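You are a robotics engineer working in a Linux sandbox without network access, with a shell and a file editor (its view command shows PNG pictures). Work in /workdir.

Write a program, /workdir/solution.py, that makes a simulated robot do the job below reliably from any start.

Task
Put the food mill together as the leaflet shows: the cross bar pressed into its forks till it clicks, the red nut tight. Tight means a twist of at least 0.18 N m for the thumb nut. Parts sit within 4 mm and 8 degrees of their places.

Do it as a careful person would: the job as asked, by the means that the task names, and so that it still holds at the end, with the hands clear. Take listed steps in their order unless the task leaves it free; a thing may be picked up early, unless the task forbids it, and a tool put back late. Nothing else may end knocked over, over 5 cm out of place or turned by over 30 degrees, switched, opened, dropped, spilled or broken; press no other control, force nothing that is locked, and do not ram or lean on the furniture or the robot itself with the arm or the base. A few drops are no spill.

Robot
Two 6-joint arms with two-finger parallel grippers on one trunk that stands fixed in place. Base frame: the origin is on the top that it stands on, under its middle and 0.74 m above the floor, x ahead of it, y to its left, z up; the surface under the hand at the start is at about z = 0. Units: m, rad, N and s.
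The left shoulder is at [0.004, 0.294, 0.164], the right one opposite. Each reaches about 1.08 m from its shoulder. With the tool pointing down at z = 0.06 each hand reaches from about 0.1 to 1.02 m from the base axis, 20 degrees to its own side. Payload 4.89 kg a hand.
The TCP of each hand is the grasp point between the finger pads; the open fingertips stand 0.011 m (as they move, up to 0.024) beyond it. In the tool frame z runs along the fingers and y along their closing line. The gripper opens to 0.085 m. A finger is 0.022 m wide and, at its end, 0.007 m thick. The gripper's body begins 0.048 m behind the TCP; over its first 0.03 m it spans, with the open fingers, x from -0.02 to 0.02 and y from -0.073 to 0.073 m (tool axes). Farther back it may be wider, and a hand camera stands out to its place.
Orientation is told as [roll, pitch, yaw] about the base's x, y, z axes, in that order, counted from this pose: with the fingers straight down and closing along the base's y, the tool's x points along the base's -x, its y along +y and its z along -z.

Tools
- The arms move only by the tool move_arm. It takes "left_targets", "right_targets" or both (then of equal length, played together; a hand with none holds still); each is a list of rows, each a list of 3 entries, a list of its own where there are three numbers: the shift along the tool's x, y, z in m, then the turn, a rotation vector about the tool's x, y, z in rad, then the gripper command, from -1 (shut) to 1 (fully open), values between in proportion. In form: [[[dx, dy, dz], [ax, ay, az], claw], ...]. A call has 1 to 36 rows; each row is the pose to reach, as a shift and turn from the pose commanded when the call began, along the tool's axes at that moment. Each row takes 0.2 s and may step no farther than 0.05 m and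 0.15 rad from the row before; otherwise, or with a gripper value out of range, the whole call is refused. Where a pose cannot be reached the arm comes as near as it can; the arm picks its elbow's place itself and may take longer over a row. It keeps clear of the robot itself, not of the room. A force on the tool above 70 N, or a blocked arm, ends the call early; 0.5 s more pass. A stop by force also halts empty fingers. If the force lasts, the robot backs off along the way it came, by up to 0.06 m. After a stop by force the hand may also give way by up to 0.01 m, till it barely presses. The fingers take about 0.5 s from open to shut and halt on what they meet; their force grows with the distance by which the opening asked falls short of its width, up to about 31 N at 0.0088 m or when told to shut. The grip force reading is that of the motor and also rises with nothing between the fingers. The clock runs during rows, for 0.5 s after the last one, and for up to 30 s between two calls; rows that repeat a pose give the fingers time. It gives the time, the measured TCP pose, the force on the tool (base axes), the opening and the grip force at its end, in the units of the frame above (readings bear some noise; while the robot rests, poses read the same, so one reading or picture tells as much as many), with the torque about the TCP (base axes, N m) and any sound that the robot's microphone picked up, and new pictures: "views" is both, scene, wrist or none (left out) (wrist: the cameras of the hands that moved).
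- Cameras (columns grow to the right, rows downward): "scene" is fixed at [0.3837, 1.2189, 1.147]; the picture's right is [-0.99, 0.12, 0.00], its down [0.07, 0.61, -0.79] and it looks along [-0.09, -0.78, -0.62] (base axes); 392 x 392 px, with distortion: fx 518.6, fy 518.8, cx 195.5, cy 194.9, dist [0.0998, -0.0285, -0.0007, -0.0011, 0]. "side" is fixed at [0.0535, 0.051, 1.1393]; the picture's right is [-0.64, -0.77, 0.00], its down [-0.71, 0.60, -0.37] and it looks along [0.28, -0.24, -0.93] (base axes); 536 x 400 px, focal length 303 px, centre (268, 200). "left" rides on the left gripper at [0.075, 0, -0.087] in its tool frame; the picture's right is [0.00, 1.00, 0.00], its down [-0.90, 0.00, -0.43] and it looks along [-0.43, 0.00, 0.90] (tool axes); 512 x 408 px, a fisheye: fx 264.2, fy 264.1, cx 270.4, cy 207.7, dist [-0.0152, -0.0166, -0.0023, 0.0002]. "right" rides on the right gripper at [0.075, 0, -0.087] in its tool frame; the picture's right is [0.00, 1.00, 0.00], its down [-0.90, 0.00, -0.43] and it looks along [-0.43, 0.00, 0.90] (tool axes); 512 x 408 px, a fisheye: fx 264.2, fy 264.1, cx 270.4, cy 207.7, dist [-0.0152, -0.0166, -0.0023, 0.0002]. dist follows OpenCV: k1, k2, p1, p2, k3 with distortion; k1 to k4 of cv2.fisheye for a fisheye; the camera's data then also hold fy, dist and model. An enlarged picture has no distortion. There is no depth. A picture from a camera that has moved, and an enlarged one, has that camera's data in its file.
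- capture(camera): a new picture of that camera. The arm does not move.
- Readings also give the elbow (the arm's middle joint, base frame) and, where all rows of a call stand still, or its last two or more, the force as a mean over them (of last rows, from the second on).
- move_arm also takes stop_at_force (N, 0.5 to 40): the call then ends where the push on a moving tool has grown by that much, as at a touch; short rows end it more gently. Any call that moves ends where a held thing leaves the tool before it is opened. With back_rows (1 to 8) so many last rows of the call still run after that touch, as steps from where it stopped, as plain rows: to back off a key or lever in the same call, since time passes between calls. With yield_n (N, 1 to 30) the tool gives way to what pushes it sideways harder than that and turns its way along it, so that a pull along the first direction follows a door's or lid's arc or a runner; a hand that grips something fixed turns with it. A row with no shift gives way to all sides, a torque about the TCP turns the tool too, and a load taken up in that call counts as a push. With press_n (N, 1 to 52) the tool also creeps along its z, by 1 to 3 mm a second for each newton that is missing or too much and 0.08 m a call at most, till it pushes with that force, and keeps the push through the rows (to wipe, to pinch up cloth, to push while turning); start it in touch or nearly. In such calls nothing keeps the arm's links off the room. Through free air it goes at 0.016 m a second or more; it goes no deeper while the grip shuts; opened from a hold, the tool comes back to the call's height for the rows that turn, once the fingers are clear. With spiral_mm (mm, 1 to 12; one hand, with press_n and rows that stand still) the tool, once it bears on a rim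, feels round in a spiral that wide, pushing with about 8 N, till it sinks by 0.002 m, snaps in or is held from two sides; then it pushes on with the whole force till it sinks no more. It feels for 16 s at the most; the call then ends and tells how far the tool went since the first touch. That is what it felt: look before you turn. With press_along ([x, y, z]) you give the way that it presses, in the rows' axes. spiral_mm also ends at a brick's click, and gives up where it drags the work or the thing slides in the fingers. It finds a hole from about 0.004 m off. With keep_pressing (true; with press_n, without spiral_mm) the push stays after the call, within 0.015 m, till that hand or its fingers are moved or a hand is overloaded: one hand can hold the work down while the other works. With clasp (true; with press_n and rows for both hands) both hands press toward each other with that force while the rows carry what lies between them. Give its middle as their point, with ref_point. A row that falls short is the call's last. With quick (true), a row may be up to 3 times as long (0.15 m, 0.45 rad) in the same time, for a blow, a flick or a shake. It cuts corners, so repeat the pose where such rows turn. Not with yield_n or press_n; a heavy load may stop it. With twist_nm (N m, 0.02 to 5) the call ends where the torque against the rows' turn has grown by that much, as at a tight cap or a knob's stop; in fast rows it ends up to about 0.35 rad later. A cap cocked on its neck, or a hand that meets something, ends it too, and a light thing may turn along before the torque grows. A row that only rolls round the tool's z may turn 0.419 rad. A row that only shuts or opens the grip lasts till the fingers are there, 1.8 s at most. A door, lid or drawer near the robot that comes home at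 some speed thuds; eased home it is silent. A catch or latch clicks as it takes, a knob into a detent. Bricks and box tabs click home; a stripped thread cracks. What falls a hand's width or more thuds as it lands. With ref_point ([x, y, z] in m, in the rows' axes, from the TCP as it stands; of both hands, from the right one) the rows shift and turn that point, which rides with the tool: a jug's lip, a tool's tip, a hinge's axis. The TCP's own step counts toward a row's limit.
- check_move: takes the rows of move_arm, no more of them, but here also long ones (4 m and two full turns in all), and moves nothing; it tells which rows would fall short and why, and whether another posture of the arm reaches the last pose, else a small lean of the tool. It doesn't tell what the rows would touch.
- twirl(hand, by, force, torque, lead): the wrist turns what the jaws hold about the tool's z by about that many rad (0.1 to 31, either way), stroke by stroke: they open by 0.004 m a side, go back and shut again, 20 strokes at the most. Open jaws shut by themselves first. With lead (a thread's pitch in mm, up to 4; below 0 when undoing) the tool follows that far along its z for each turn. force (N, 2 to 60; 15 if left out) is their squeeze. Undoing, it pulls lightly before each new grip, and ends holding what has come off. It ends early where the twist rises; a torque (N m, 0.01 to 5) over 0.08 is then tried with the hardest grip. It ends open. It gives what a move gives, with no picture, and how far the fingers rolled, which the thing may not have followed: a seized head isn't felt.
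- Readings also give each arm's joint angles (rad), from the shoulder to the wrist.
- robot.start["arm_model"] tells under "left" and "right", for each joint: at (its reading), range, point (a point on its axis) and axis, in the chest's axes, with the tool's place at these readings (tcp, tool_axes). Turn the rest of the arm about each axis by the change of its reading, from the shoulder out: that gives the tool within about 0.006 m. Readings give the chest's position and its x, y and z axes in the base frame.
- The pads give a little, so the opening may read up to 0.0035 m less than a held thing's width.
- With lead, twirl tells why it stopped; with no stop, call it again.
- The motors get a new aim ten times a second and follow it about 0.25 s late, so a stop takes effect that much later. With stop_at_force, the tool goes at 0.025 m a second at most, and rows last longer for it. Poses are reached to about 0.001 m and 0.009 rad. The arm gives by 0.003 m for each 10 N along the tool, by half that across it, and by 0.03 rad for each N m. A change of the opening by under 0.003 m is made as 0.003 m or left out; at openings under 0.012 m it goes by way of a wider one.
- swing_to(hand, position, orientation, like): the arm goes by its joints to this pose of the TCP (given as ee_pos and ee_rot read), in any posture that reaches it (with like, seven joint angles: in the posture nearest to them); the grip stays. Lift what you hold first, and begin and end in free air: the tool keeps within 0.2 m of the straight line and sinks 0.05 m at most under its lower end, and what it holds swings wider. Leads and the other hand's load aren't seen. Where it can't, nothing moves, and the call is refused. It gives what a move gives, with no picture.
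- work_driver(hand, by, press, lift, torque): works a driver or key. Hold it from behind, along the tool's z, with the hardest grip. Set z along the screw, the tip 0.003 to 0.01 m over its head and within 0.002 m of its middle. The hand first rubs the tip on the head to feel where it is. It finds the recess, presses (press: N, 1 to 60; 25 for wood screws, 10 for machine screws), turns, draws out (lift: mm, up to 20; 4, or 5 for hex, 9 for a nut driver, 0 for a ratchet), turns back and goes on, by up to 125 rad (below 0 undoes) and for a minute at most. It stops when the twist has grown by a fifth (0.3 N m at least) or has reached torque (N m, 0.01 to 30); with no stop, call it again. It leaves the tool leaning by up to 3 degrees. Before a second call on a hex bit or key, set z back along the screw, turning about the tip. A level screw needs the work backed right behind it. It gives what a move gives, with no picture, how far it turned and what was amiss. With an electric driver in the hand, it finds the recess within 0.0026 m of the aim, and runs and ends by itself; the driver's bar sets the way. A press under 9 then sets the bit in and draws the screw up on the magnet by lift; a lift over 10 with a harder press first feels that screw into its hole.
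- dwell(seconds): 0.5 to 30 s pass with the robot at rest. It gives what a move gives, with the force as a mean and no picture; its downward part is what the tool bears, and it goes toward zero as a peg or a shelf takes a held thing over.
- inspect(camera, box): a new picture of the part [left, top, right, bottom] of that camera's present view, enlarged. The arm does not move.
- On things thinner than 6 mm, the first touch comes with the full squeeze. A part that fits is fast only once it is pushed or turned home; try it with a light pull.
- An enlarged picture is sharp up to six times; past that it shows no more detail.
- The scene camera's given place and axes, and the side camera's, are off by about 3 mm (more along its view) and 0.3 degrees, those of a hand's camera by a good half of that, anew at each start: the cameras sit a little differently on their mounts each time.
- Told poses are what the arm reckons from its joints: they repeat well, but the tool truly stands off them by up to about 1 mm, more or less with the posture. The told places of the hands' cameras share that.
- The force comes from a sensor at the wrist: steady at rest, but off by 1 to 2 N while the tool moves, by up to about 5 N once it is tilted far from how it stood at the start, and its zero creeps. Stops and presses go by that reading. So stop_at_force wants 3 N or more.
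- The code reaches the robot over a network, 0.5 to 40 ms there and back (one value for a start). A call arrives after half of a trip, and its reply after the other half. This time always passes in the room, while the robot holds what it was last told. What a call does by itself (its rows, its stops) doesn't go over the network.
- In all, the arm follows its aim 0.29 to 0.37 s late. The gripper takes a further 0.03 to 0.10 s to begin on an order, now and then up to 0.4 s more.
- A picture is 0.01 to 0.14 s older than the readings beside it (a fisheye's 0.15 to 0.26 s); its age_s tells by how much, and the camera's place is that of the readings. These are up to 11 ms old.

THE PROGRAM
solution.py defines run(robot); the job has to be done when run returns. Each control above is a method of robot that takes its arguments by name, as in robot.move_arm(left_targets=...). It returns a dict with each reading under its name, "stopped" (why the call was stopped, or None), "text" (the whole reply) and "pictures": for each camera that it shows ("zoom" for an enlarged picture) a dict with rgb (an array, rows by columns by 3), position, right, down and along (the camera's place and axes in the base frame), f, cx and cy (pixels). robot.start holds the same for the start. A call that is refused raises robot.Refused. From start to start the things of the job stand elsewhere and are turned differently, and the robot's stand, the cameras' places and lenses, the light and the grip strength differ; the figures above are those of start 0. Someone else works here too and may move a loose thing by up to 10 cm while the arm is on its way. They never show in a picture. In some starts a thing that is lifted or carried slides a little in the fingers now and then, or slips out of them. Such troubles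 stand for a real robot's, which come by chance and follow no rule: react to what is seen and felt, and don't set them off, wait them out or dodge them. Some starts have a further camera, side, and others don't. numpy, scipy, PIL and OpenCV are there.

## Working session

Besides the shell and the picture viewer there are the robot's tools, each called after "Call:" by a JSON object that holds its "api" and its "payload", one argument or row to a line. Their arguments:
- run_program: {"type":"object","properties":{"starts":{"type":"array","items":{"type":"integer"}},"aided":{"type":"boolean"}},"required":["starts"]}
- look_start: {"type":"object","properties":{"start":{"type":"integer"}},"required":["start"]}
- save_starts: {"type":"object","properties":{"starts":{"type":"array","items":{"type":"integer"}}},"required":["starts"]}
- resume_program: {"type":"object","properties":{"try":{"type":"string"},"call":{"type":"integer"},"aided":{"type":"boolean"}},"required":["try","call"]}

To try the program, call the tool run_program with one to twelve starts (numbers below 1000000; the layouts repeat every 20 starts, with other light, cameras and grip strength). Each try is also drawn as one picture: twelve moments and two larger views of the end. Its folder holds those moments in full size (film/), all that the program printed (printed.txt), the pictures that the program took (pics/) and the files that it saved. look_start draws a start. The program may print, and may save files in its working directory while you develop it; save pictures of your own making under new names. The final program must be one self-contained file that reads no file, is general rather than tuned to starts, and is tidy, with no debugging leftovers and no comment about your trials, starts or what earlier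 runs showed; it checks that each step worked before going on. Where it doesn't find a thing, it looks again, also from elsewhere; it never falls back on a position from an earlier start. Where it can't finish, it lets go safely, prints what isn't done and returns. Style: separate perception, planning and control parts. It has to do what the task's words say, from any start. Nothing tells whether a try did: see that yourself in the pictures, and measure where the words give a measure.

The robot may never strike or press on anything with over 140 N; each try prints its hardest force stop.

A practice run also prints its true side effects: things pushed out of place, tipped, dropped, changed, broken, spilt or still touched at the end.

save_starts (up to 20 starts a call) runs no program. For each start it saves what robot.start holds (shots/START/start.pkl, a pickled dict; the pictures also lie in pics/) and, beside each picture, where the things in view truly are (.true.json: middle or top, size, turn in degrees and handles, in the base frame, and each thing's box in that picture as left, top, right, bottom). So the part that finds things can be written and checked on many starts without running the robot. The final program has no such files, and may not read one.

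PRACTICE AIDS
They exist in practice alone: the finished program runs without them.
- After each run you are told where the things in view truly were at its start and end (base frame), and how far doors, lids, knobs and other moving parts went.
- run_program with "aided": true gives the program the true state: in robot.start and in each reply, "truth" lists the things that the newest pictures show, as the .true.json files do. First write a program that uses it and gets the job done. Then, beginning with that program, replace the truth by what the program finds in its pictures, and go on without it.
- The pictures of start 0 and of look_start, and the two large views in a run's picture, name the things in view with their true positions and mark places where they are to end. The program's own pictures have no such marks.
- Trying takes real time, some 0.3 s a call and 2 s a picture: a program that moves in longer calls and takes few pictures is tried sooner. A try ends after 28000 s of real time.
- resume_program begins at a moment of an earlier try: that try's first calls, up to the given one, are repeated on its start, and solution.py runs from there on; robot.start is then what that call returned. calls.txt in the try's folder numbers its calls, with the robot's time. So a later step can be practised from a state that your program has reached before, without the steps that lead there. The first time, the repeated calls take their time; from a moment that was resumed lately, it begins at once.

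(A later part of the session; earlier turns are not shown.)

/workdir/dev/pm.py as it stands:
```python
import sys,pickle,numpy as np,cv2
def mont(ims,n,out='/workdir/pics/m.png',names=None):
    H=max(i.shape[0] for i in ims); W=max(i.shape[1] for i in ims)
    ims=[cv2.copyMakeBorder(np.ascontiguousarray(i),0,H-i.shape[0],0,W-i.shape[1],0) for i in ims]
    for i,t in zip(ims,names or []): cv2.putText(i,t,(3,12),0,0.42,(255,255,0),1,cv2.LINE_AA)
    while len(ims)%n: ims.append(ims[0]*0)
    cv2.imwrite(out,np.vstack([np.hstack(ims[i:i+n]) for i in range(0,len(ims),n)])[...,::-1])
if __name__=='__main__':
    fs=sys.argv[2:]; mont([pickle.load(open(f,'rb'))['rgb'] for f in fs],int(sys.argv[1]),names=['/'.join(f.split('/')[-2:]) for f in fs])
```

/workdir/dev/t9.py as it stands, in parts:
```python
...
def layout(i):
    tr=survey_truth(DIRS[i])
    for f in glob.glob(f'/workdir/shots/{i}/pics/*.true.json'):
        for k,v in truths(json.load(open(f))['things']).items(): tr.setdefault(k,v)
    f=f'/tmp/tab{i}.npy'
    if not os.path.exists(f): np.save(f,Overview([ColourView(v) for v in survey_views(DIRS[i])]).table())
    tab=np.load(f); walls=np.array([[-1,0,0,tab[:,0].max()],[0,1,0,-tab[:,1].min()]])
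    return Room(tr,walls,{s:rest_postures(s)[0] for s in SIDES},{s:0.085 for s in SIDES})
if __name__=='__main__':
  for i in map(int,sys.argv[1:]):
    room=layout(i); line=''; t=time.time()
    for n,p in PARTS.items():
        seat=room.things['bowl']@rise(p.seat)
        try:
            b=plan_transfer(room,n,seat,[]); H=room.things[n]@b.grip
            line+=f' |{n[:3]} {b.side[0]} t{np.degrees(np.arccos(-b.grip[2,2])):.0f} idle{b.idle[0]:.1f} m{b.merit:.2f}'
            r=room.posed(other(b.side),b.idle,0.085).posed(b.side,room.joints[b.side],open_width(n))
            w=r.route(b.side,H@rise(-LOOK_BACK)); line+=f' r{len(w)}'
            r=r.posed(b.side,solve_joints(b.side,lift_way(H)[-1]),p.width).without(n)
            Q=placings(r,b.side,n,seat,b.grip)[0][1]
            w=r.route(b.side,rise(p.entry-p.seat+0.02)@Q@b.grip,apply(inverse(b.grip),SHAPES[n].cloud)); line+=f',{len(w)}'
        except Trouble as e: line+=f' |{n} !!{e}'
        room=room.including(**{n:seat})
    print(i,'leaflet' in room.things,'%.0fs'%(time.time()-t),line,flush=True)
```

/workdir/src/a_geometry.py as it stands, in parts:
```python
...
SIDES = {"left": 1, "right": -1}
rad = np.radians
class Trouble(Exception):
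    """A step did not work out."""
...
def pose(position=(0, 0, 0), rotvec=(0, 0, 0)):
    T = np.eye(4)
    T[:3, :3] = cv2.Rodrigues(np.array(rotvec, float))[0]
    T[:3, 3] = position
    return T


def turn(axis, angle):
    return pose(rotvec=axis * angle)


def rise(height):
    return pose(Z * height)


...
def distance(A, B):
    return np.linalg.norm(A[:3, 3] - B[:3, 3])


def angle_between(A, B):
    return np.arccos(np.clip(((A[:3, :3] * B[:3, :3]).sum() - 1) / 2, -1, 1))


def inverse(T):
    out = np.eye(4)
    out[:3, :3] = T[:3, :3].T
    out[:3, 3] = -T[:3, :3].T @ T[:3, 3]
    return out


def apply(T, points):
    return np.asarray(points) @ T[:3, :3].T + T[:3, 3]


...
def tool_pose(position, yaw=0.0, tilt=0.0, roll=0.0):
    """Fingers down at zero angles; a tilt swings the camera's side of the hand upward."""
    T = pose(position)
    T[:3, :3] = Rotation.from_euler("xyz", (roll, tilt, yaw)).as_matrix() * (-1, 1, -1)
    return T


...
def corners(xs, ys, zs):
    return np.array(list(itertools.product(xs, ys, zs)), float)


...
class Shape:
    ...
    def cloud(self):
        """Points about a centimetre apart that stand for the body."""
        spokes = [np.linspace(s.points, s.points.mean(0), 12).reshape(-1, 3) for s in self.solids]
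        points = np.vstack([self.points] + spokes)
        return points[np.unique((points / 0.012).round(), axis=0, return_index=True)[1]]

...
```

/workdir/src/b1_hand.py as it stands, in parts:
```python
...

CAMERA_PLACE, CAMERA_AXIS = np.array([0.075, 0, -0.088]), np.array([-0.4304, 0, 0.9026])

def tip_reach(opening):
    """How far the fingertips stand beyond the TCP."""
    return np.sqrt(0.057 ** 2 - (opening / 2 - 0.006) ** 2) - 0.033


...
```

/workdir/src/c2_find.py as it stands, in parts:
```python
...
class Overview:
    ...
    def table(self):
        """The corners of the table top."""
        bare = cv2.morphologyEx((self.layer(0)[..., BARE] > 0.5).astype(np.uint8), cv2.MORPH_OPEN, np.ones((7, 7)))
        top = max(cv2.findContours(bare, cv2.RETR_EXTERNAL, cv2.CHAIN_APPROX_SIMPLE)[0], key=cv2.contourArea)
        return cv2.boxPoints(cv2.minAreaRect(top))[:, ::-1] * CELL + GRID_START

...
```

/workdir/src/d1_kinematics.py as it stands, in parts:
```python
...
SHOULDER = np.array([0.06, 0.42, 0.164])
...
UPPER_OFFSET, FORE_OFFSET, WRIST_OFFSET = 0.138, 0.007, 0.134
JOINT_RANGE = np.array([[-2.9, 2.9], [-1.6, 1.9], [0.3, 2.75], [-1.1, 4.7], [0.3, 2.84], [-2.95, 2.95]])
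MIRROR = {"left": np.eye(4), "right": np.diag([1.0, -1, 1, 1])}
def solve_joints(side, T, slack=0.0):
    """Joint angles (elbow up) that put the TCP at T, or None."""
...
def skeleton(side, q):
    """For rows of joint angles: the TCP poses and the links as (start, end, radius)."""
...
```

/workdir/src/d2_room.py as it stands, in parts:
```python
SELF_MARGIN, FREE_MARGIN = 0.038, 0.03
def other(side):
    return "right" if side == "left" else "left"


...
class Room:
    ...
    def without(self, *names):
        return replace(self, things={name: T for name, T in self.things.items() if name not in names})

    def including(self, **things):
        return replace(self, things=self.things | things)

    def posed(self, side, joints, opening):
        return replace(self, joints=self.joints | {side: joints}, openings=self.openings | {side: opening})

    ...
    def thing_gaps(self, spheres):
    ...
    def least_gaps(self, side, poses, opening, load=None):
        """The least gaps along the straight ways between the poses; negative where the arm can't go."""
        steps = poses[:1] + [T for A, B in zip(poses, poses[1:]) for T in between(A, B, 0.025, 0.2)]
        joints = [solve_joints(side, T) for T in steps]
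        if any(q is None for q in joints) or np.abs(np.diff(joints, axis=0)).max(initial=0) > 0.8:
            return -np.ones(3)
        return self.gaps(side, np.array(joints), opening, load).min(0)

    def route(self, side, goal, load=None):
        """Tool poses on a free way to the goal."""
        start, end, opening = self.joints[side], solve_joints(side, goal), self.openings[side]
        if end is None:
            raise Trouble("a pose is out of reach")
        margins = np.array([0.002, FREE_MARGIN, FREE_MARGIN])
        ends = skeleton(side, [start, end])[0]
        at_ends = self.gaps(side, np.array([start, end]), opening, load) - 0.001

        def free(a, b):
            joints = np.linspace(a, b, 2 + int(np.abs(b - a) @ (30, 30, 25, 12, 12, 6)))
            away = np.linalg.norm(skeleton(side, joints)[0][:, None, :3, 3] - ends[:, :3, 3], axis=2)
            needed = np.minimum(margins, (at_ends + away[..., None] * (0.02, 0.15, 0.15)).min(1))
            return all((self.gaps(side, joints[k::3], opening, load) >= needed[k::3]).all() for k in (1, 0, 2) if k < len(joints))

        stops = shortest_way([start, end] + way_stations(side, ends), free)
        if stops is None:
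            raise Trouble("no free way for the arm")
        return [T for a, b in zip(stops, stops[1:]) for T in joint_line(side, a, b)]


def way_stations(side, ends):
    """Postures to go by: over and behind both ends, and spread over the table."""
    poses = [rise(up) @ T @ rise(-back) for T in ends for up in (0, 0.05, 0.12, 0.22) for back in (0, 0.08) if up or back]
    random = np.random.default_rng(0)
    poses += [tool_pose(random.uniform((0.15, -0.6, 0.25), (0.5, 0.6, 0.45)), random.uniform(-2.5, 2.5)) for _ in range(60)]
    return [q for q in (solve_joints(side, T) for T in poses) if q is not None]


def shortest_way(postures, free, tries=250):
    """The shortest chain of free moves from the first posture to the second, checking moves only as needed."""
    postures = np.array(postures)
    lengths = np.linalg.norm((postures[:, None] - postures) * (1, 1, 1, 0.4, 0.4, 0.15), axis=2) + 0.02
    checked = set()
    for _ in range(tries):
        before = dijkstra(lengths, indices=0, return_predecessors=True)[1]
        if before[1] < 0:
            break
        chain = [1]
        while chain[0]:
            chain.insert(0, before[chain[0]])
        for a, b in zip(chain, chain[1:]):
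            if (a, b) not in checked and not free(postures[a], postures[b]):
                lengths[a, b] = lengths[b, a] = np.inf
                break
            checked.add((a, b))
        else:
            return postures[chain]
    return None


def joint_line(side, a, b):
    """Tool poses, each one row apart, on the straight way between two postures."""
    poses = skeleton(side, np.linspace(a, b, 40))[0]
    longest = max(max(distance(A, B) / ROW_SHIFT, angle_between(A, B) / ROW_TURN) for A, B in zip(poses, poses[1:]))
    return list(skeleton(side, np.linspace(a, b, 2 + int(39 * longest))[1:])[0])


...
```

View /workdir/pics/m.png

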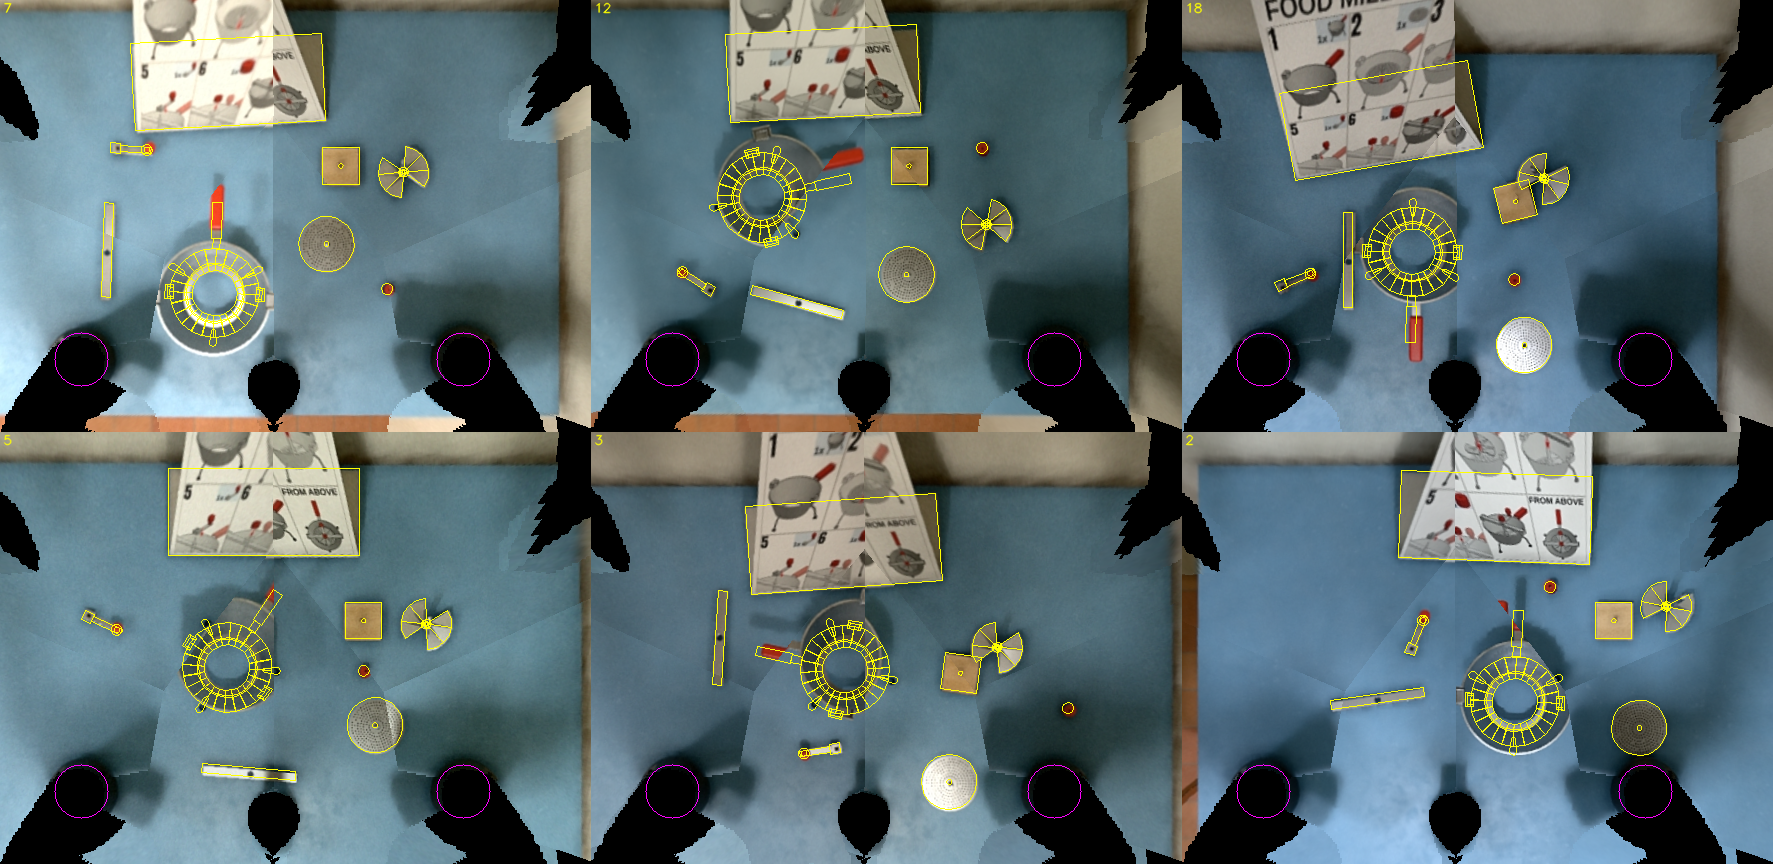

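```bash
cd /workdir; sed -i 's/\[-2.95, 2.95\]\])/[-3.0, 3.0]])/' src/d1_kinematics.py; cat > src/d3_plans.py <<'E'


@dataclass(frozen=True)
class Pinch:
    """A place on a part where the fingers can take it."""
    tips: tuple             # where the fingertips are, in the part's frame
    width: float
    yaws: tuple             # of the tool on the part, in degrees
    cost: float = 0.0
    precise: bool = True    # firm enough to fit the part; else only to move it


@dataclass(frozen=True)
class Part:
    pinches: tuple
    symmetry: float         # it fits again after this turn, in degrees
    seat: float             # height of its underside when in place
    entry: float            # height of its underside before it meets anything


ALL_ROUND = tuple(range(0, 360, 15))
PARTS = {
    "disc": Part((Pinch((0, 0, 0.006), 0.01, ALL_ROUND),), 15, 0.044, 0.135),
    "paddle": Part((Pinch((0, 0, 0.056), 0.012, ALL_ROUND),), 15, 0.047, 0.135),
    "bar": Part(tuple(Pinch((x, 0, 0.0025), 0.02, (0, 180), 12 * abs(x), abs(x) < 0.04)
                      for x in (0, -0.03, 0.03, -0.06, 0.06, -0.088, 0.088)), 180, 0.118, 0.164),
    "crank": Part((Pinch((0, 0, 0.003), 0.022, (90, 270)), Pinch((0, 0, 0.007), 0.022, (0, 180), 0.3),
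                   Pinch((0, KNOB[1], 0.016), 0.0234, ALL_ROUND, 0.5, False)), 90, 0.131, 0.164),
    "nut": Part((Pinch((0, 0, 0.0035), 0.026, ALL_ROUND),), 15, 0.151, 0.164),
}
SIDE_ROOM, LOOK_BACK, LIFT = 0.007, 0.08, 0.025
FITTING_TILTS, MOVING_TILTS = (0, 12, -12, 25), (0, 12, -12, 25, -25, 35, -35, 45, 55)
REST_POSTURES = [np.array([pan, lift, 1.55 - lift, 1.55, np.pi / 2, 0])
                 for pan, lift in ((0, -0.15), (-0.8, -0.15), (-1.5, -0.15), (-0.45, -0.4), (0.7, -0.15))]


@dataclass
class Grip:
    """The tool's pose in a part's frame, and the width between the fingers."""
    pose: np.ndarray
    width: float

    @property
    def wide(self):
        return self.width + 2 * SIDE_ROOM


@dataclass
class Transfer:
    """Which arm takes a part with which grip while the other one rests, and whether it can fit it so."""
    side: str
    rest: np.ndarray
    grip: Grip
    direct: bool


def grip_at(pinch, yaw, tilt):
    """Whatever the tilt, the pads' lowest corner stays at the height of the tips."""
    middle = pinch.tips + Z * (0.008 * np.cos(tilt) + 0.011 * abs(np.sin(tilt)))
    return Grip(tool_pose(middle, yaw, tilt) @ rise(0.008 - tip_reach(pinch.width)), pinch.width)


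def rooms_with_idle_arm(room, side):
    """The room for this arm, with the other one in each of its free rest postures."""
    idle, clear = other(side), room.posed(side, REST_POSTURES[0], FULLY_OPEN)
    return [room.posed(idle, q, FULLY_OPEN) for q in REST_POSTURES if (clear.gaps(idle, q, FULLY_OPEN) > (0, 0.02, 0)).all()]


def strain(side, T, gaps):
    """What speaks against a pose: little room, joints near their ends, a stretched arm."""
    q = solve_joints(side, T)
    slack = np.minimum(q - JOINT_RANGE[:, 0], JOINT_RANGE[:, 1] - q).min()
    return np.maximum(np.array([0.02, 0.025, 0.45, 1.2]) - (gaps[0], gaps[1], slack, q[2]), 0) @ (25, 60, 1, 0.5)


def lift_way(hold):
    return [hold, rise(LIFT) @ hold]


def pick_strain(room, side, name, T, grip):
    """The strain of taking the part, which lies at T, with this grip; infinite if that can't be done."""
    hold, around = T @ grip.pose, room.without(name)
    gaps = around.least_gaps(side, [hold @ rise(-LOOK_BACK), *lift_way(hold)], grip.wide)
    if (gaps < (0, 0.003, 0)).any():
        return np.inf
    if replace(room, things={name: T}).least_gaps(side, [hold, hold @ rise(-0.05)], grip.wide)[1] < 0:
        return np.inf
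    return strain(side, hold, gaps)


def placings(room, side, name, seat, grip):
    """(strain, the part's final pose) for each way of setting the held part on its seat, the best first."""
    part, found = PARTS[name], []
    around = room.without(name, "disc", "paddle", "bar")
    for yaw in rad(np.arange(0, 360, part.symmetry)):
        T = seat @ turn(Z, yaw)
        hold = T @ grip.pose
        gaps = around.least_gaps(side, [rise(part.entry - part.seat + 0.04) @ hold, hold, hold @ rise(-0.06)], grip.wide)
        if (gaps > (0, 0.004, 0)).all():
            found.append((strain(side, hold, gaps), T))
    return sorted(found, key=lambda option: option[0])


def plan_transfer(room, name, seat, failed):
    """The best way to take a part: straight to its seat, or else to a free spot. Failed holds count against."""
    T, best, least = room.things[name], None, np.inf
    rooms = [(side, 0.15 * rank, work) for side in SIDES for rank, work in enumerate(rooms_with_idle_arm(room, side))]
    for direct, tilts in ((True, FITTING_TILTS), (False, MOVING_TILTS)):
        for tilt, pinch, (side, rank_cost, work) in itertools.product(rad(tilts), PARTS[name].pinches, rooms):
            base = 1.5 * (not direct) + (1.5 if direct else 0.5) * abs(tilt) + pinch.cost + rank_cost
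            if base >= least or (direct and not pinch.precise):
                continue
            grips = [grip_at(pinch, yaw, tilt) for yaw in rad(pinch.yaws)]
            costs = [base + pick_strain(work, side, name, T, grip)
                     + 0.6 * sum(s == side and angle_between(T @ grip.pose, F) < 0.4 for s, F in failed) for grip in grips]
            cost, grip = min(costs), grips[np.argmin(costs)]
            if direct and cost < least:
                cost += 0.5 * min((s for s, _ in placings(work, side, name, seat, grip)), default=np.inf)
            if cost < least:
                best, least = Transfer(side, work.joints[other(side)], grip, direct), cost
    if best is None:
        raise Trouble(f"no hand can get at the {name}")
    return best


def plan_set_down(room, side, name, grip):
    """A pose on the bare table where this arm can leave the held part, handy for either hand to take."""
    around, options = room.without(name), []
    here = skeleton(side, room.joints[side])[0][0]
    for spot in corners(np.arange(0.22, 0.62, 0.04), np.arange(-0.6, 0.61, 0.05), [0]):
        reach = np.linalg.norm((spot - SHOULDER * (1, SIDES[side], 0)))
        if not 0.3 < reach < 0.7:
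            continue
        for yaw in rad(range(0, 360, 30)):
            T = pose(spot, yaw * Z)
            free = around.thing_gaps(np.c_[apply(T, SHAPES[name].cloud), 0 * SHAPES[name].cloud[:, 0]][None])[0]
            if free > 0.02:
                options.append((20 * max(0.06 - free, 0) + abs(reach - 0.42) + 0.5 * distance(T, here), T))
    best, least = None, np.inf
    upright_grips = [grip_at(PARTS[name].pinches[0], yaw, 0) for yaw in rad((0, 90, 180, 270))
                     if round(np.degrees(yaw)) in PARTS[name].pinches[0].yaws]
    for cost, T in sorted(options, key=lambda option: option[0]):
        if cost < least:
            cost += pick_strain(around, side, name, T, grip)
        if cost < least:
            cost += min(pick_strain(around, side, name, T, again) for again in upright_grips)
        if cost < least:
            best, least = T, cost
    if best is None:
        raise Trouble(f"no free spot for the {name}")
    return best
E
sed -i 's/^CAMERA_PLACE, CAMERA_AXIS/FULLY_OPEN = 0.085\nCAMERA_PLACE, CAMERA_AXIS/' src/b1_hand.py
python - <<'E'
s=open('dev/t9.py').read()
s=s.replace("rest_postures(s)[0]","REST_POSTURES[0]")
s=s[:s.index("if __name__")]+'''if __name__=='__main__':
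  for i in map(int,sys.argv[1:]):
    room=layout(i); line=''; t=time.time()
    for n,p in PARTS.items():
      seat=room.things['bowl']@rise(p.seat)
      for k in range(3):
        try:
            b=plan_transfer(room,n,seat,[]); g=b.grip; H=room.things[n]@g.pose
            line+=f' |{n[:3]} {b.side[0]} t{np.degrees(np.arcsin(g.pose[2,0])):.0f} i{b.rest[0]:.1f}'+(' off' if np.hypot(*g.pose[:2,3])>0.02 else '')
            r=room.posed(other(b.side),b.rest,0.085).posed(b.side,room.joints[b.side],g.wide)
            w=r.route(b.side,H@rise(-LOOK_BACK)); line+=f' r{len(w)}'
            r=r.posed(b.side,solve_joints(b.side,lift_way(H)[-1]),g.width).without(n)
            load=apply(inverse(g.pose),SHAPES[n].cloud)
            if b.direct:
                Q=placings(r,b.side,n,seat,g)[0][1]
                w=r.route(b.side,rise(p.entry-p.seat+0.02)@Q@g.pose,load); line+=f',{len(w)}'; break
            Q=plan_set_down(r,b.side,n,g); w=r.route(b.side,rise(0.03)@Q@g.pose,load); line+=f',{len(w)} MOVE{np.round(Q[:2,3],2)}'
            room=room.including(**{n:Q})
        except Trouble as e: line+=f' !!{n} {e}'; break
      room=room.including(**{n:seat})
    print(i,'%.0fs'%(time.time()-t),line,flush=True)
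'''
open('dev/t9.py','w').write(s)
E
cd dev; export OMP_NUM_THREADS=1 OPENBLAS_NUM_THREADS=1; (python t9.py 0 1 2 3 4 5 6 7 8 9 > /tmp/a.txt 2>&1 & python t9.py 10 11 12 13 14 15 16 17 18 19 > /tmp/b.txt 2>&1; wait); cat /tmp/a.txt /tmp/b.txt
```

```text
0 7s  |dis r t25 i0.0 r18,16 |pad r t0 i0.0 r24,14 |bar r t25 i0.0 off r19,23 |cra r t0 i0.0 r24,33 |nut r t55 i0.0 r16,12 MOVE[ 0.46 -0.6 ] |nut r t0 i0.0 r13,21
1 3s  |dis l t0 i0.0 r17,15 |pad r t0 i0.0 r8,17 |bar r t0 i-1.5 r25,45 |cra l t-12 i0.0 r15,16 |nut r t0 i0.0 r20,14
2 6s  |dis l t25 i0.0 r36 !!disc no free way for the arm |pad r t25 i0.0 r33 !!paddle no free way for the arm |bar r t0 i0.0 r20,15 |cra l t0 i0.0 r10,14 |nut r t12 i0.0 r21,28
3 6s  |dis r t12 i0.0 r16,34 |pad r t0 i0.0 r7,39 |bar l t12 i0.0 off r8,17 |cra r t0 i-0.8 off r35,30 MOVE[ 0.46 -0.25] |cra r t0 i0.0 r10,26 |nut l t25 i0.0 !!nut no free way for the arm
4 5s  |dis r t0 i0.0 r19,41 |pad l t12 i0.0 r46,19 |bar r t0 i0.0 r29,31 |cra r t0 i0.0 r21,36 |nut l t-12 i0.0 r18,12
5 5s  |dis l t-12 i0.0 r22,41 |pad r t0 i0.0 r7,20 |bar r t-25 i-1.5 off r23 !!bar no free way for the arm |cra l t0 i0.0 r19,18 |nut l t0 i0.0 r21,15
6 4s  |dis r t-12 i0.0 r20,45 |pad r t0 i0.0 r8,29 |bar l t0 i0.0 r17,20 |cra l t0 i0.0 r17,31 |nut r t-12 i0.0 r24,14
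7 4s  |dis l t0 i0.0 r30,30 |pad r t0 i-1.5 r9,25 |bar r t-25 i-1.5 off r29,45 MOVE[ 0.38 -0.15] |bar l t0 i0.0 r19,14 |cra r t-12 i-1.5 r24,17 |nut l t-12 i0.0 r24,37
8 3s  |dis r t0 i0.0 r16,21 |pad r t0 i0.0 r6,16 |bar l t0 i0.0 r19,30 |cra r t0 i-0.8 r29,17 |nut l t-12 i0.0 r50,21
9 3s  |dis r t25 i0.0 r16,20 |pad r t0 i0.0 r25,14 |bar r t0 i0.0 r20,22 |cra r t12 i0.0 r13,14 |nut r t0 i0.0 r29,35
10 4s  |dis r t12 i0.0 r11,26 |pad r t0 i0.0 r17,40 |bar r t0 i0.0 r28,35 |cra l t0 i0.0 r9,25 |nut l t0 i-0.8 r27,35
11 4s  |dis l t0 i0.0 r24,19 |pad r t0 i0.0 r6,17 |bar l t-12 i0.0 r24 !!bar no free way for the arm |cra r t0 i0.0 !!crank no free way for the arm |nut r t0 i0.0 r21,38
12 4s  |dis l t0 i0.0 r17,23 |pad l t12 i0.0 r38,39 |bar r t0 i-1.5 r20,17 |cra r t12 i0.0 off r52 !!crank no free way for the arm |nut r t0 i-0.8 r22,21
13 3s  |dis l t0 i0.0 !!disc no free way for the arm |pad r t0 i0.0 r7,17 |bar r t0 i-1.5 r34,42 |cra l t0 i0.0 r13,16 |nut l t0 i0.0 r20 !!nut no free way for the arm
14 3s  |dis l t0 i0.0 r51,34 |pad r t0 i0.0 r6,13 |bar r t0 i-1.5 off r28,18 |cra l t0 i0.0 r8,23 |nut r t0 i0.0 r25,25
15 6s  |dis r t-35 i0.0 !!disc no free way for the arm |pad r t0 i0.0 r9,27 |bar r t0 i-1.5 r25,22 |cra r t0 i-0.8 r20,31 |nut l t12 i0.0 r36,27
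16 5s  |dis l t-12 i0.0 r50,22 |pad r t0 i0.0 r14,19 |bar r t35 i0.0 off r19,44 MOVE[ 0.5 -0.5] |bar r t0 i0.0 r11,16 |cra l t0 i0.0 r21,40 |nut r t0 i0.0 r10,16
17 4s  |dis l t25 i0.0 r27,35 |pad r t0 i0.0 r18,18 |bar r t0 i0.0 r21,23 |cra l t0 i-0.8 r22,41 |nut r t0 i0.0 r25,27
18 6s  |dis r t12 i0.0 r16,35 |pad r t0 i0.0 r20,49 |bar r t-25 i-1.5 off r25 !!bar no free way for the arm |cra r t12 i0.0 r27,45 |nut l t0 i0.0 r18,25
19 3s  |dis r t0 i0.0 r24,43 |pad r t0 i0.0 r17,18 |bar r t0 i0.0 r22,24 |cra l t-12 i0.0 r20,21 |nut r t0 i0.0 r11,17
```

```bash
cd /workdir/dev; cat > t12.py <<'E'
import lib,sys
o=lib.shortest_way
def sw(P,free,tries=250):
    r=o(P,free,tries)
    if r is None:
        P=lib.np.array(P); c=free.__closure__; d=dict(zip(free.__code__.co_freevars,[x.cell_contents for x in c]))
        print('   FAIL n',len(P),'ends',lib.np.round(d['at_ends']*1e3).tolist(),'q',P[0].round(1),P[1].round(1),'conn0',sum(free(P[0],p) for p in P[2:]),'conn1',sum(free(P[1],p) for p in P[2:]),'more tries',o(P,free,3000) is not None)
    return r
lib.shortest_way=sw
exec(open('t9.py').read())
E
export OMP_NUM_THREADS=1 OPENBLAS_NUM_THREADS=1; (python t12.py 2 3 5 11 > /tmp/a.txt 2>&1 & python t12.py 12 13 15 18 > /tmp/b.txt 2>&1; wait); cat /tmp/a.txt /tmp/b.txt | cut -c1-220
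```

```text
   FAIL n 57 ends [[0.0, 27.0, 24.0], [65.0, 29.0, 103.0]] q [1.1 0.9 1.2 2.2 1.2 2. ] [0.8 0.3 1.6 1.7 1.2 1. ] conn0 0 conn1 29 more tries False
   FAIL n 60 ends [[141.0, 25.0, 24.0], [142.0, 36.0, 103.0]] q [-0.2  0.1  2.2  2.1  2.  -1.2] [ 0.4 -0.2  2.   1.4  1.3  0.6] conn0 0 conn1 29 more tries False
2 9s  |dis l t25 i0.0 r36 !!disc no free way for the arm |pad r t25 i0.0 r33 !!paddle no free way for the arm |bar r t0 i0.0 r20,15 |cra l t0 i0.0 r10,14 |nut r t12 i0.0 r21,28
   FAIL n 57 ends [[136.0, 105.0, 103.0], [34.0, 189.0, 77.0]] q [ 0.  -0.2  1.7  1.6  1.6  0. ] [1.1 0.8 1.2 2.3 1.2 2.3] conn0 39 conn1 2 more tries False
3 9s  |dis r t12 i0.0 r16,34 |pad r t0 i0.0 r7,39 |bar l t12 i0.0 off r8,17 |cra r t0 i-0.8 off r35,30 MOVE[ 0.46 -0.25] |cra r t0 i0.0 r10,26 |nut l t25 i0.0 !!nut no free way for the arm
   FAIL n 60 ends [[18.0, 38.0, 24.0], [136.0, 52.0, 29.0]] q [1.3 0.5 1.7 1.8 1.7 2.9] [0.  0.3 2.  2.1 1.9 2.2] conn0 0 conn1 25 more tries False
5 6s  |dis l t-12 i0.0 r22,41 |pad r t0 i0.0 r7,20 |bar r t-25 i-1.5 off r23 !!bar no free way for the arm |cra l t0 i0.0 r19,18 |nut l t0 i0.0 r21,15
   FAIL n 57 ends [[37.0, 37.0, 24.0], [147.0, 27.0, 103.0]] q [ 0.7 -0.1  2.6  2.4  1.4 -1.6] [ 0.4 -0.2  2.1  2.2  1.6  0.2] conn0 0 conn1 42 more tries False
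   FAIL n 57 ends [[136.0, 111.0, 103.0], [6.0, 68.0, 83.0]] q [ 0.  -0.2  1.7  1.6  1.6  0. ] [ 1.2  0.9  0.8  1.7  1.6 -2.3] conn0 33 conn1 0 more tries False
11 8s  |dis l t0 i0.0 r24,19 |pad r t0 i0.0 r6,17 |bar l t-12 i0.0 r24 !!bar no free way for the arm |cra r t0 i0.0 !!crank no free way for the arm |nut r t0 i0.0 r21,38
   FAIL n 60 ends [[17.0, 29.0, 24.0], [75.0, 49.0, 29.0]] q [1.1 0.9 1.1 2.1 1.4 2.2] [0.8 0.2 2.1 2.4 1.4 1.9] conn0 0 conn1 23 more tries False
12 5s  |dis l t0 i0.0 r17,23 |pad l t12 i0.0 r38,39 |bar r t0 i-1.5 r20,17 |cra r t12 i0.0 off r52 !!crank no free way for the arm |nut r t0 i-0.8 r22,21
   FAIL n 56 ends [[136.0, 93.0, 103.0], [29.0, 58.0, 85.0]] q [ 0.  -0.2  1.7  1.6  1.6  0. ] [ 1.1  0.8  1.1  1.9  1.6 -0. ] conn0 39 conn1 3 more tries False
   FAIL n 57 ends [[36.0, 22.0, 24.0], [91.0, 24.0, 103.0]] q [1.  0.4 1.9 2.3 1.6 2. ] [ 0.7  0.2  1.7  1.9  1.6 -0.1] conn0 0 conn1 38 more tries False
13 7s  |dis l t0 i0.0 !!disc no free way for the arm |pad r t0 i0.0 r7,17 |bar r t0 i-1.5 r34,42 |cra l t0 i0.0 r13,16 |nut l t0 i0.0 r20 !!nut no free way for the arm
   FAIL n 60 ends [[136.0, 76.0, 103.0], [61.0, 27.0, 72.0]] q [ 0.  -0.2  1.7  1.6  1.6  0. ] [ 0.9 -0.2  2.4  1.6  1.8  2.8] conn0 45 conn1 0 more tries False
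15 8s  |dis r t-35 i0.0 !!disc no free way for the arm |pad r t0 i0.0 r9,27 |bar r t0 i-1.5 r25,22 |cra r t0 i-0.8 r20,31 |nut l t12 i0.0 r36,27
   FAIL n 60 ends [[16.0, 31.0, 24.0], [137.0, 91.0, 29.0]] q [1.3 0.6 1.7 2.4 2.  1.3] [0.2 0.4 1.8 1.9 1.9 2.3] conn0 0 conn1 18 more tries False
18 8s  |dis r t12 i0.0 r16,35 |pad r t0 i0.0 r20,49 |bar r t-25 i-1.5 off r25 !!bar no free way for the arm |cra r t12 i0.0 r27,45 |nut l t0 i0.0 r18,25
```

```bash
cd /workdir; python - <<'E'
s=open('src/d2_room.py').read()
a=s.index("    def route(self"); b=s.index("def shortest_way")
s=s[:a]+'''    def route(self, side, goal, load=None):
        """Tool poses on a free way to the goal, with as much room as can be had."""
        opening, ends = self.openings[side], [self.joints[side], solve_joints(side, goal)]
        if ends[1] is None:
            raise Trouble("a pose is out of reach")
        end_poses = skeleton(side, ends)[0]
        end_gaps = self.gaps(side, np.array(ends), opening, load) - 0.001

        def clear(joints, margin):
            away = np.linalg.norm(skeleton(side, joints)[0][:, None, :3, 3] - end_poses[:, :3, 3], axis=2)
            eased = (end_gaps + away[..., None] * (0.02, 5 * margin, 0.15)).min(1)
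            return (self.gaps(side, joints, opening, load) >= np.minimum((0.001, margin, FREE_MARGIN), eased)).all(1)

        def free(a, b, margin):
            joints = np.linspace(a, b, 3 + int(np.abs(b - a) @ (30, 30, 25, 12, 12, 6)))
            return all(clear(joints[k::3], margin).all() for k in (1, 0, 2))

        for margin, count in ((FREE_MARGIN, 15), (0.02, 40), (0.012, 60), (0.005, 80)):
            stations = way_stations(side, end_poses, count)
            stops = shortest_way([*ends, *stations[clear(stations, margin)]], functools.partial(free, margin=margin))
            if stops is not None:
                return [T for a, b in zip(stops, stops[1:]) for T in joint_line(side, a, b)]
        raise Trouble("no free way for the arm")


def way_stations(side, ends, count):
    """Postures to go by: over, behind and about both ends, and spread over the table."""
    random = np.random.default_rng(count)
    poses = [rise(up) @ T @ rise(-back) for T in ends for up in (0, 0.05, 0.12, 0.22) for back in (0, 0.08) if up or back]
    for T, size in itertools.product(ends, np.linspace(0.2, 1, count)):
        shift, spin = random.uniform((-0.16, -0.16, 0), (0.16, 0.16, 0.25)), random.normal(0, (0.15, 0.15, 0.6))
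        poses.append(pose(size * shift) @ T @ pose(rotvec=size ** 2 * spin))
    for _ in range(count):
        poses.append(tool_pose(random.uniform((0.15, -0.6, 0.25), (0.5, 0.6, 0.45)), random.uniform(-2.5, 2.5)))
    return np.array([q for q in (solve_joints(side, T) for T in poses) if q is not None])


'''+s[b:]
s=s.replace("tries=250","tries=400")
open('src/d2_room.py','w').write(s)
E
cd dev; cat > t12.py <<'E'
import lib,sys
o=lib.shortest_way
def sw(P,free):
    r=o(P,free)
    if r is None: print('   fail at margin',free.keywords,len(P))
    return r
lib.shortest_way=sw
exec(open('t9.py').read())
E
export OMP_NUM_THREADS=1 OPENBLAS_NUM_THREADS=1; (python t12.py 0 1 2 3 4 5 6 7 8 9 > /tmp/a.txt 2>&1 & python t12.py 10 11 12 13 14 15 16 17 18 19 > /tmp/b.txt 2>&1; wait); cat /tmp/a.txt /tmp/b.txt | cut -c1-220
```

```text
0 7s  |dis r t25 i0.0 r18,15 |pad r t0 i0.0 r24,15 |bar r t25 i0.0 off r18,22 |cra r t0 i0.0 r22,27 |nut r t55 i0.0 r16,12 MOVE[ 0.46 -0.6 ] |nut r t0 i0.0 r13,24
1 3s  |dis l t0 i0.0 r17,14 |pad r t0 i0.0 r8,16 |bar r t0 i-1.5 r24,26 |cra l t-12 i0.0 r15,17 |nut r t0 i0.0 r19,15
   fail at margin {'margin': 0.03} 33
2 7s  |dis l t25 i0.0 r30,86 |pad r t25 i0.0 r13,18 |bar r t0 i0.0 r20,15 |cra l t0 i0.0 r10,14 |nut r t12 i0.0 r21,28
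3 6s  |dis r t12 i0.0 r16,34 |pad r t0 i0.0 r7,17 |bar l t12 i0.0 off r8,17 |cra r t0 i-0.8 off r34,45 MOVE[ 0.46 -0.25] |cra r t0 i0.0 r10,26 |nut l t25 i0.0 r28,35
   fail at margin {'margin': 0.03} 35
4 6s  |dis r t0 i0.0 r19,37 |pad l t12 i0.0 r44,15 |bar r t0 i0.0 r29,29 |cra r t0 i0.0 r20,35 |nut l t-12 i0.0 r17,12
   fail at margin {'margin': 0.03} 33
5 6s  |dis l t-12 i0.0 r22,41 |pad r t0 i0.0 r7,19 |bar r t-25 i-1.5 off r22,29 MOVE[ 0.5 -0.4] |bar r t0 i0.0 r20,31 |cra l t0 i0.0 r19,17 |nut l t0 i0.0 r21,14
6 4s  |dis r t-12 i0.0 r20,49 |pad r t0 i0.0 r8,21 |bar l t0 i0.0 r17,20 |cra l t0 i0.0 r16,29 |nut r t-12 i0.0 r24,15
7 5s  |dis l t0 i0.0 r30,30 |pad r t0 i-1.5 r9,26 |bar r t-25 i-1.5 off r29,48 MOVE[ 0.38 -0.15] |bar l t0 i0.0 r19,14 |cra r t-12 i-1.5 r27,17 |nut l t-12 i0.0 r25,37
8 3s  |dis r t0 i0.0 r16,20 |pad r t0 i0.0 r6,15 |bar l t0 i0.0 r19,16 |cra r t0 i-0.8 r29,17 |nut l t-12 i0.0 r35,20
9 3s  |dis r t25 i0.0 r16,18 |pad r t0 i0.0 r25,21 |bar r t0 i0.0 r20,22 |cra r t12 i0.0 r13,14 |nut r t0 i0.0 r29,35
10 4s  |dis r t12 i0.0 r11,19 |pad r t0 i0.0 r17,40 |bar r t0 i0.0 r28,40 |cra l t0 i0.0 r9,27 |nut l t0 i-0.8 r27,35
11 3s  |dis l t0 i0.0 r24,16 |pad r t0 i0.0 r6,17 |bar l t-12 i0.0 r24,28 |cra r t0 i0.0 r43,25 |nut r t0 i0.0 r21,37
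   fail at margin {'margin': 0.03} 35
12 5s  |dis l t0 i0.0 r17,15 |pad l t12 i0.0 r33,31 |bar r t0 i-1.5 r20,17 |cra r t12 i0.0 off r30,15 MOVE[0.22 0.  ] |cra l t0 i0.0 r15,23 |nut r t0 i-0.8 r22,19
   fail at margin {'margin': 0.03} 45
13 4s  |dis l t0 i0.0 r28,73 |pad r t0 i0.0 r7,14 |bar r t0 i-1.5 r34,41 |cra l t0 i0.0 r13,15 |nut l t0 i0.0 r19,21
14 3s  |dis l t0 i0.0 r31,34 |pad r t0 i0.0 r6,13 |bar r t0 i-1.5 off r28,17 |cra l t0 i0.0 r8,23 |nut r t0 i0.0 r25,25
15 6s  |dis r t-35 i0.0 r22,21 MOVE[0.26 0.05] |dis l t0 i0.0 r28,40 |pad r t0 i0.0 r9,15 |bar r t0 i-1.5 r25,21 |cra r t0 i-0.8 r20,34 |nut l t12 i0.0 r30,14
16 6s  |dis l t-12 i0.0 r31,25 |pad r t0 i0.0 r14,19 |bar r t35 i0.0 off r19,34 MOVE[ 0.5 -0.5] |bar r t0 i0.0 r11,16 |cra l t0 i0.0 r21,38 |nut r t0 i0.0 r10,15
17 4s  |dis l t25 i0.0 r27,21 |pad r t0 i0.0 r18,23 |bar r t0 i0.0 r21,22 |cra l t0 i-0.8 r22,46 |nut r t0 i0.0 r25,27
   fail at margin {'margin': 0.03} 31
18 7s  |dis r t12 i0.0 r16,13 |pad r t0 i0.0 r20,49 |bar r t-25 i-1.5 off r27,35 MOVE[ 0.5  -0.35] |bar r t0 i0.0 r20,37 |cra r t12 i0.0 r28,42 |nut l t0 i0.0 r19,24
19 4s  |dis r t0 i0.0 r24,46 |pad r t0 i0.0 r17,22 |bar r t0 i0.0 r22,22 |cra l t-12 i0.0 r19,21 |nut r t0 i0.0 r11,16
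```

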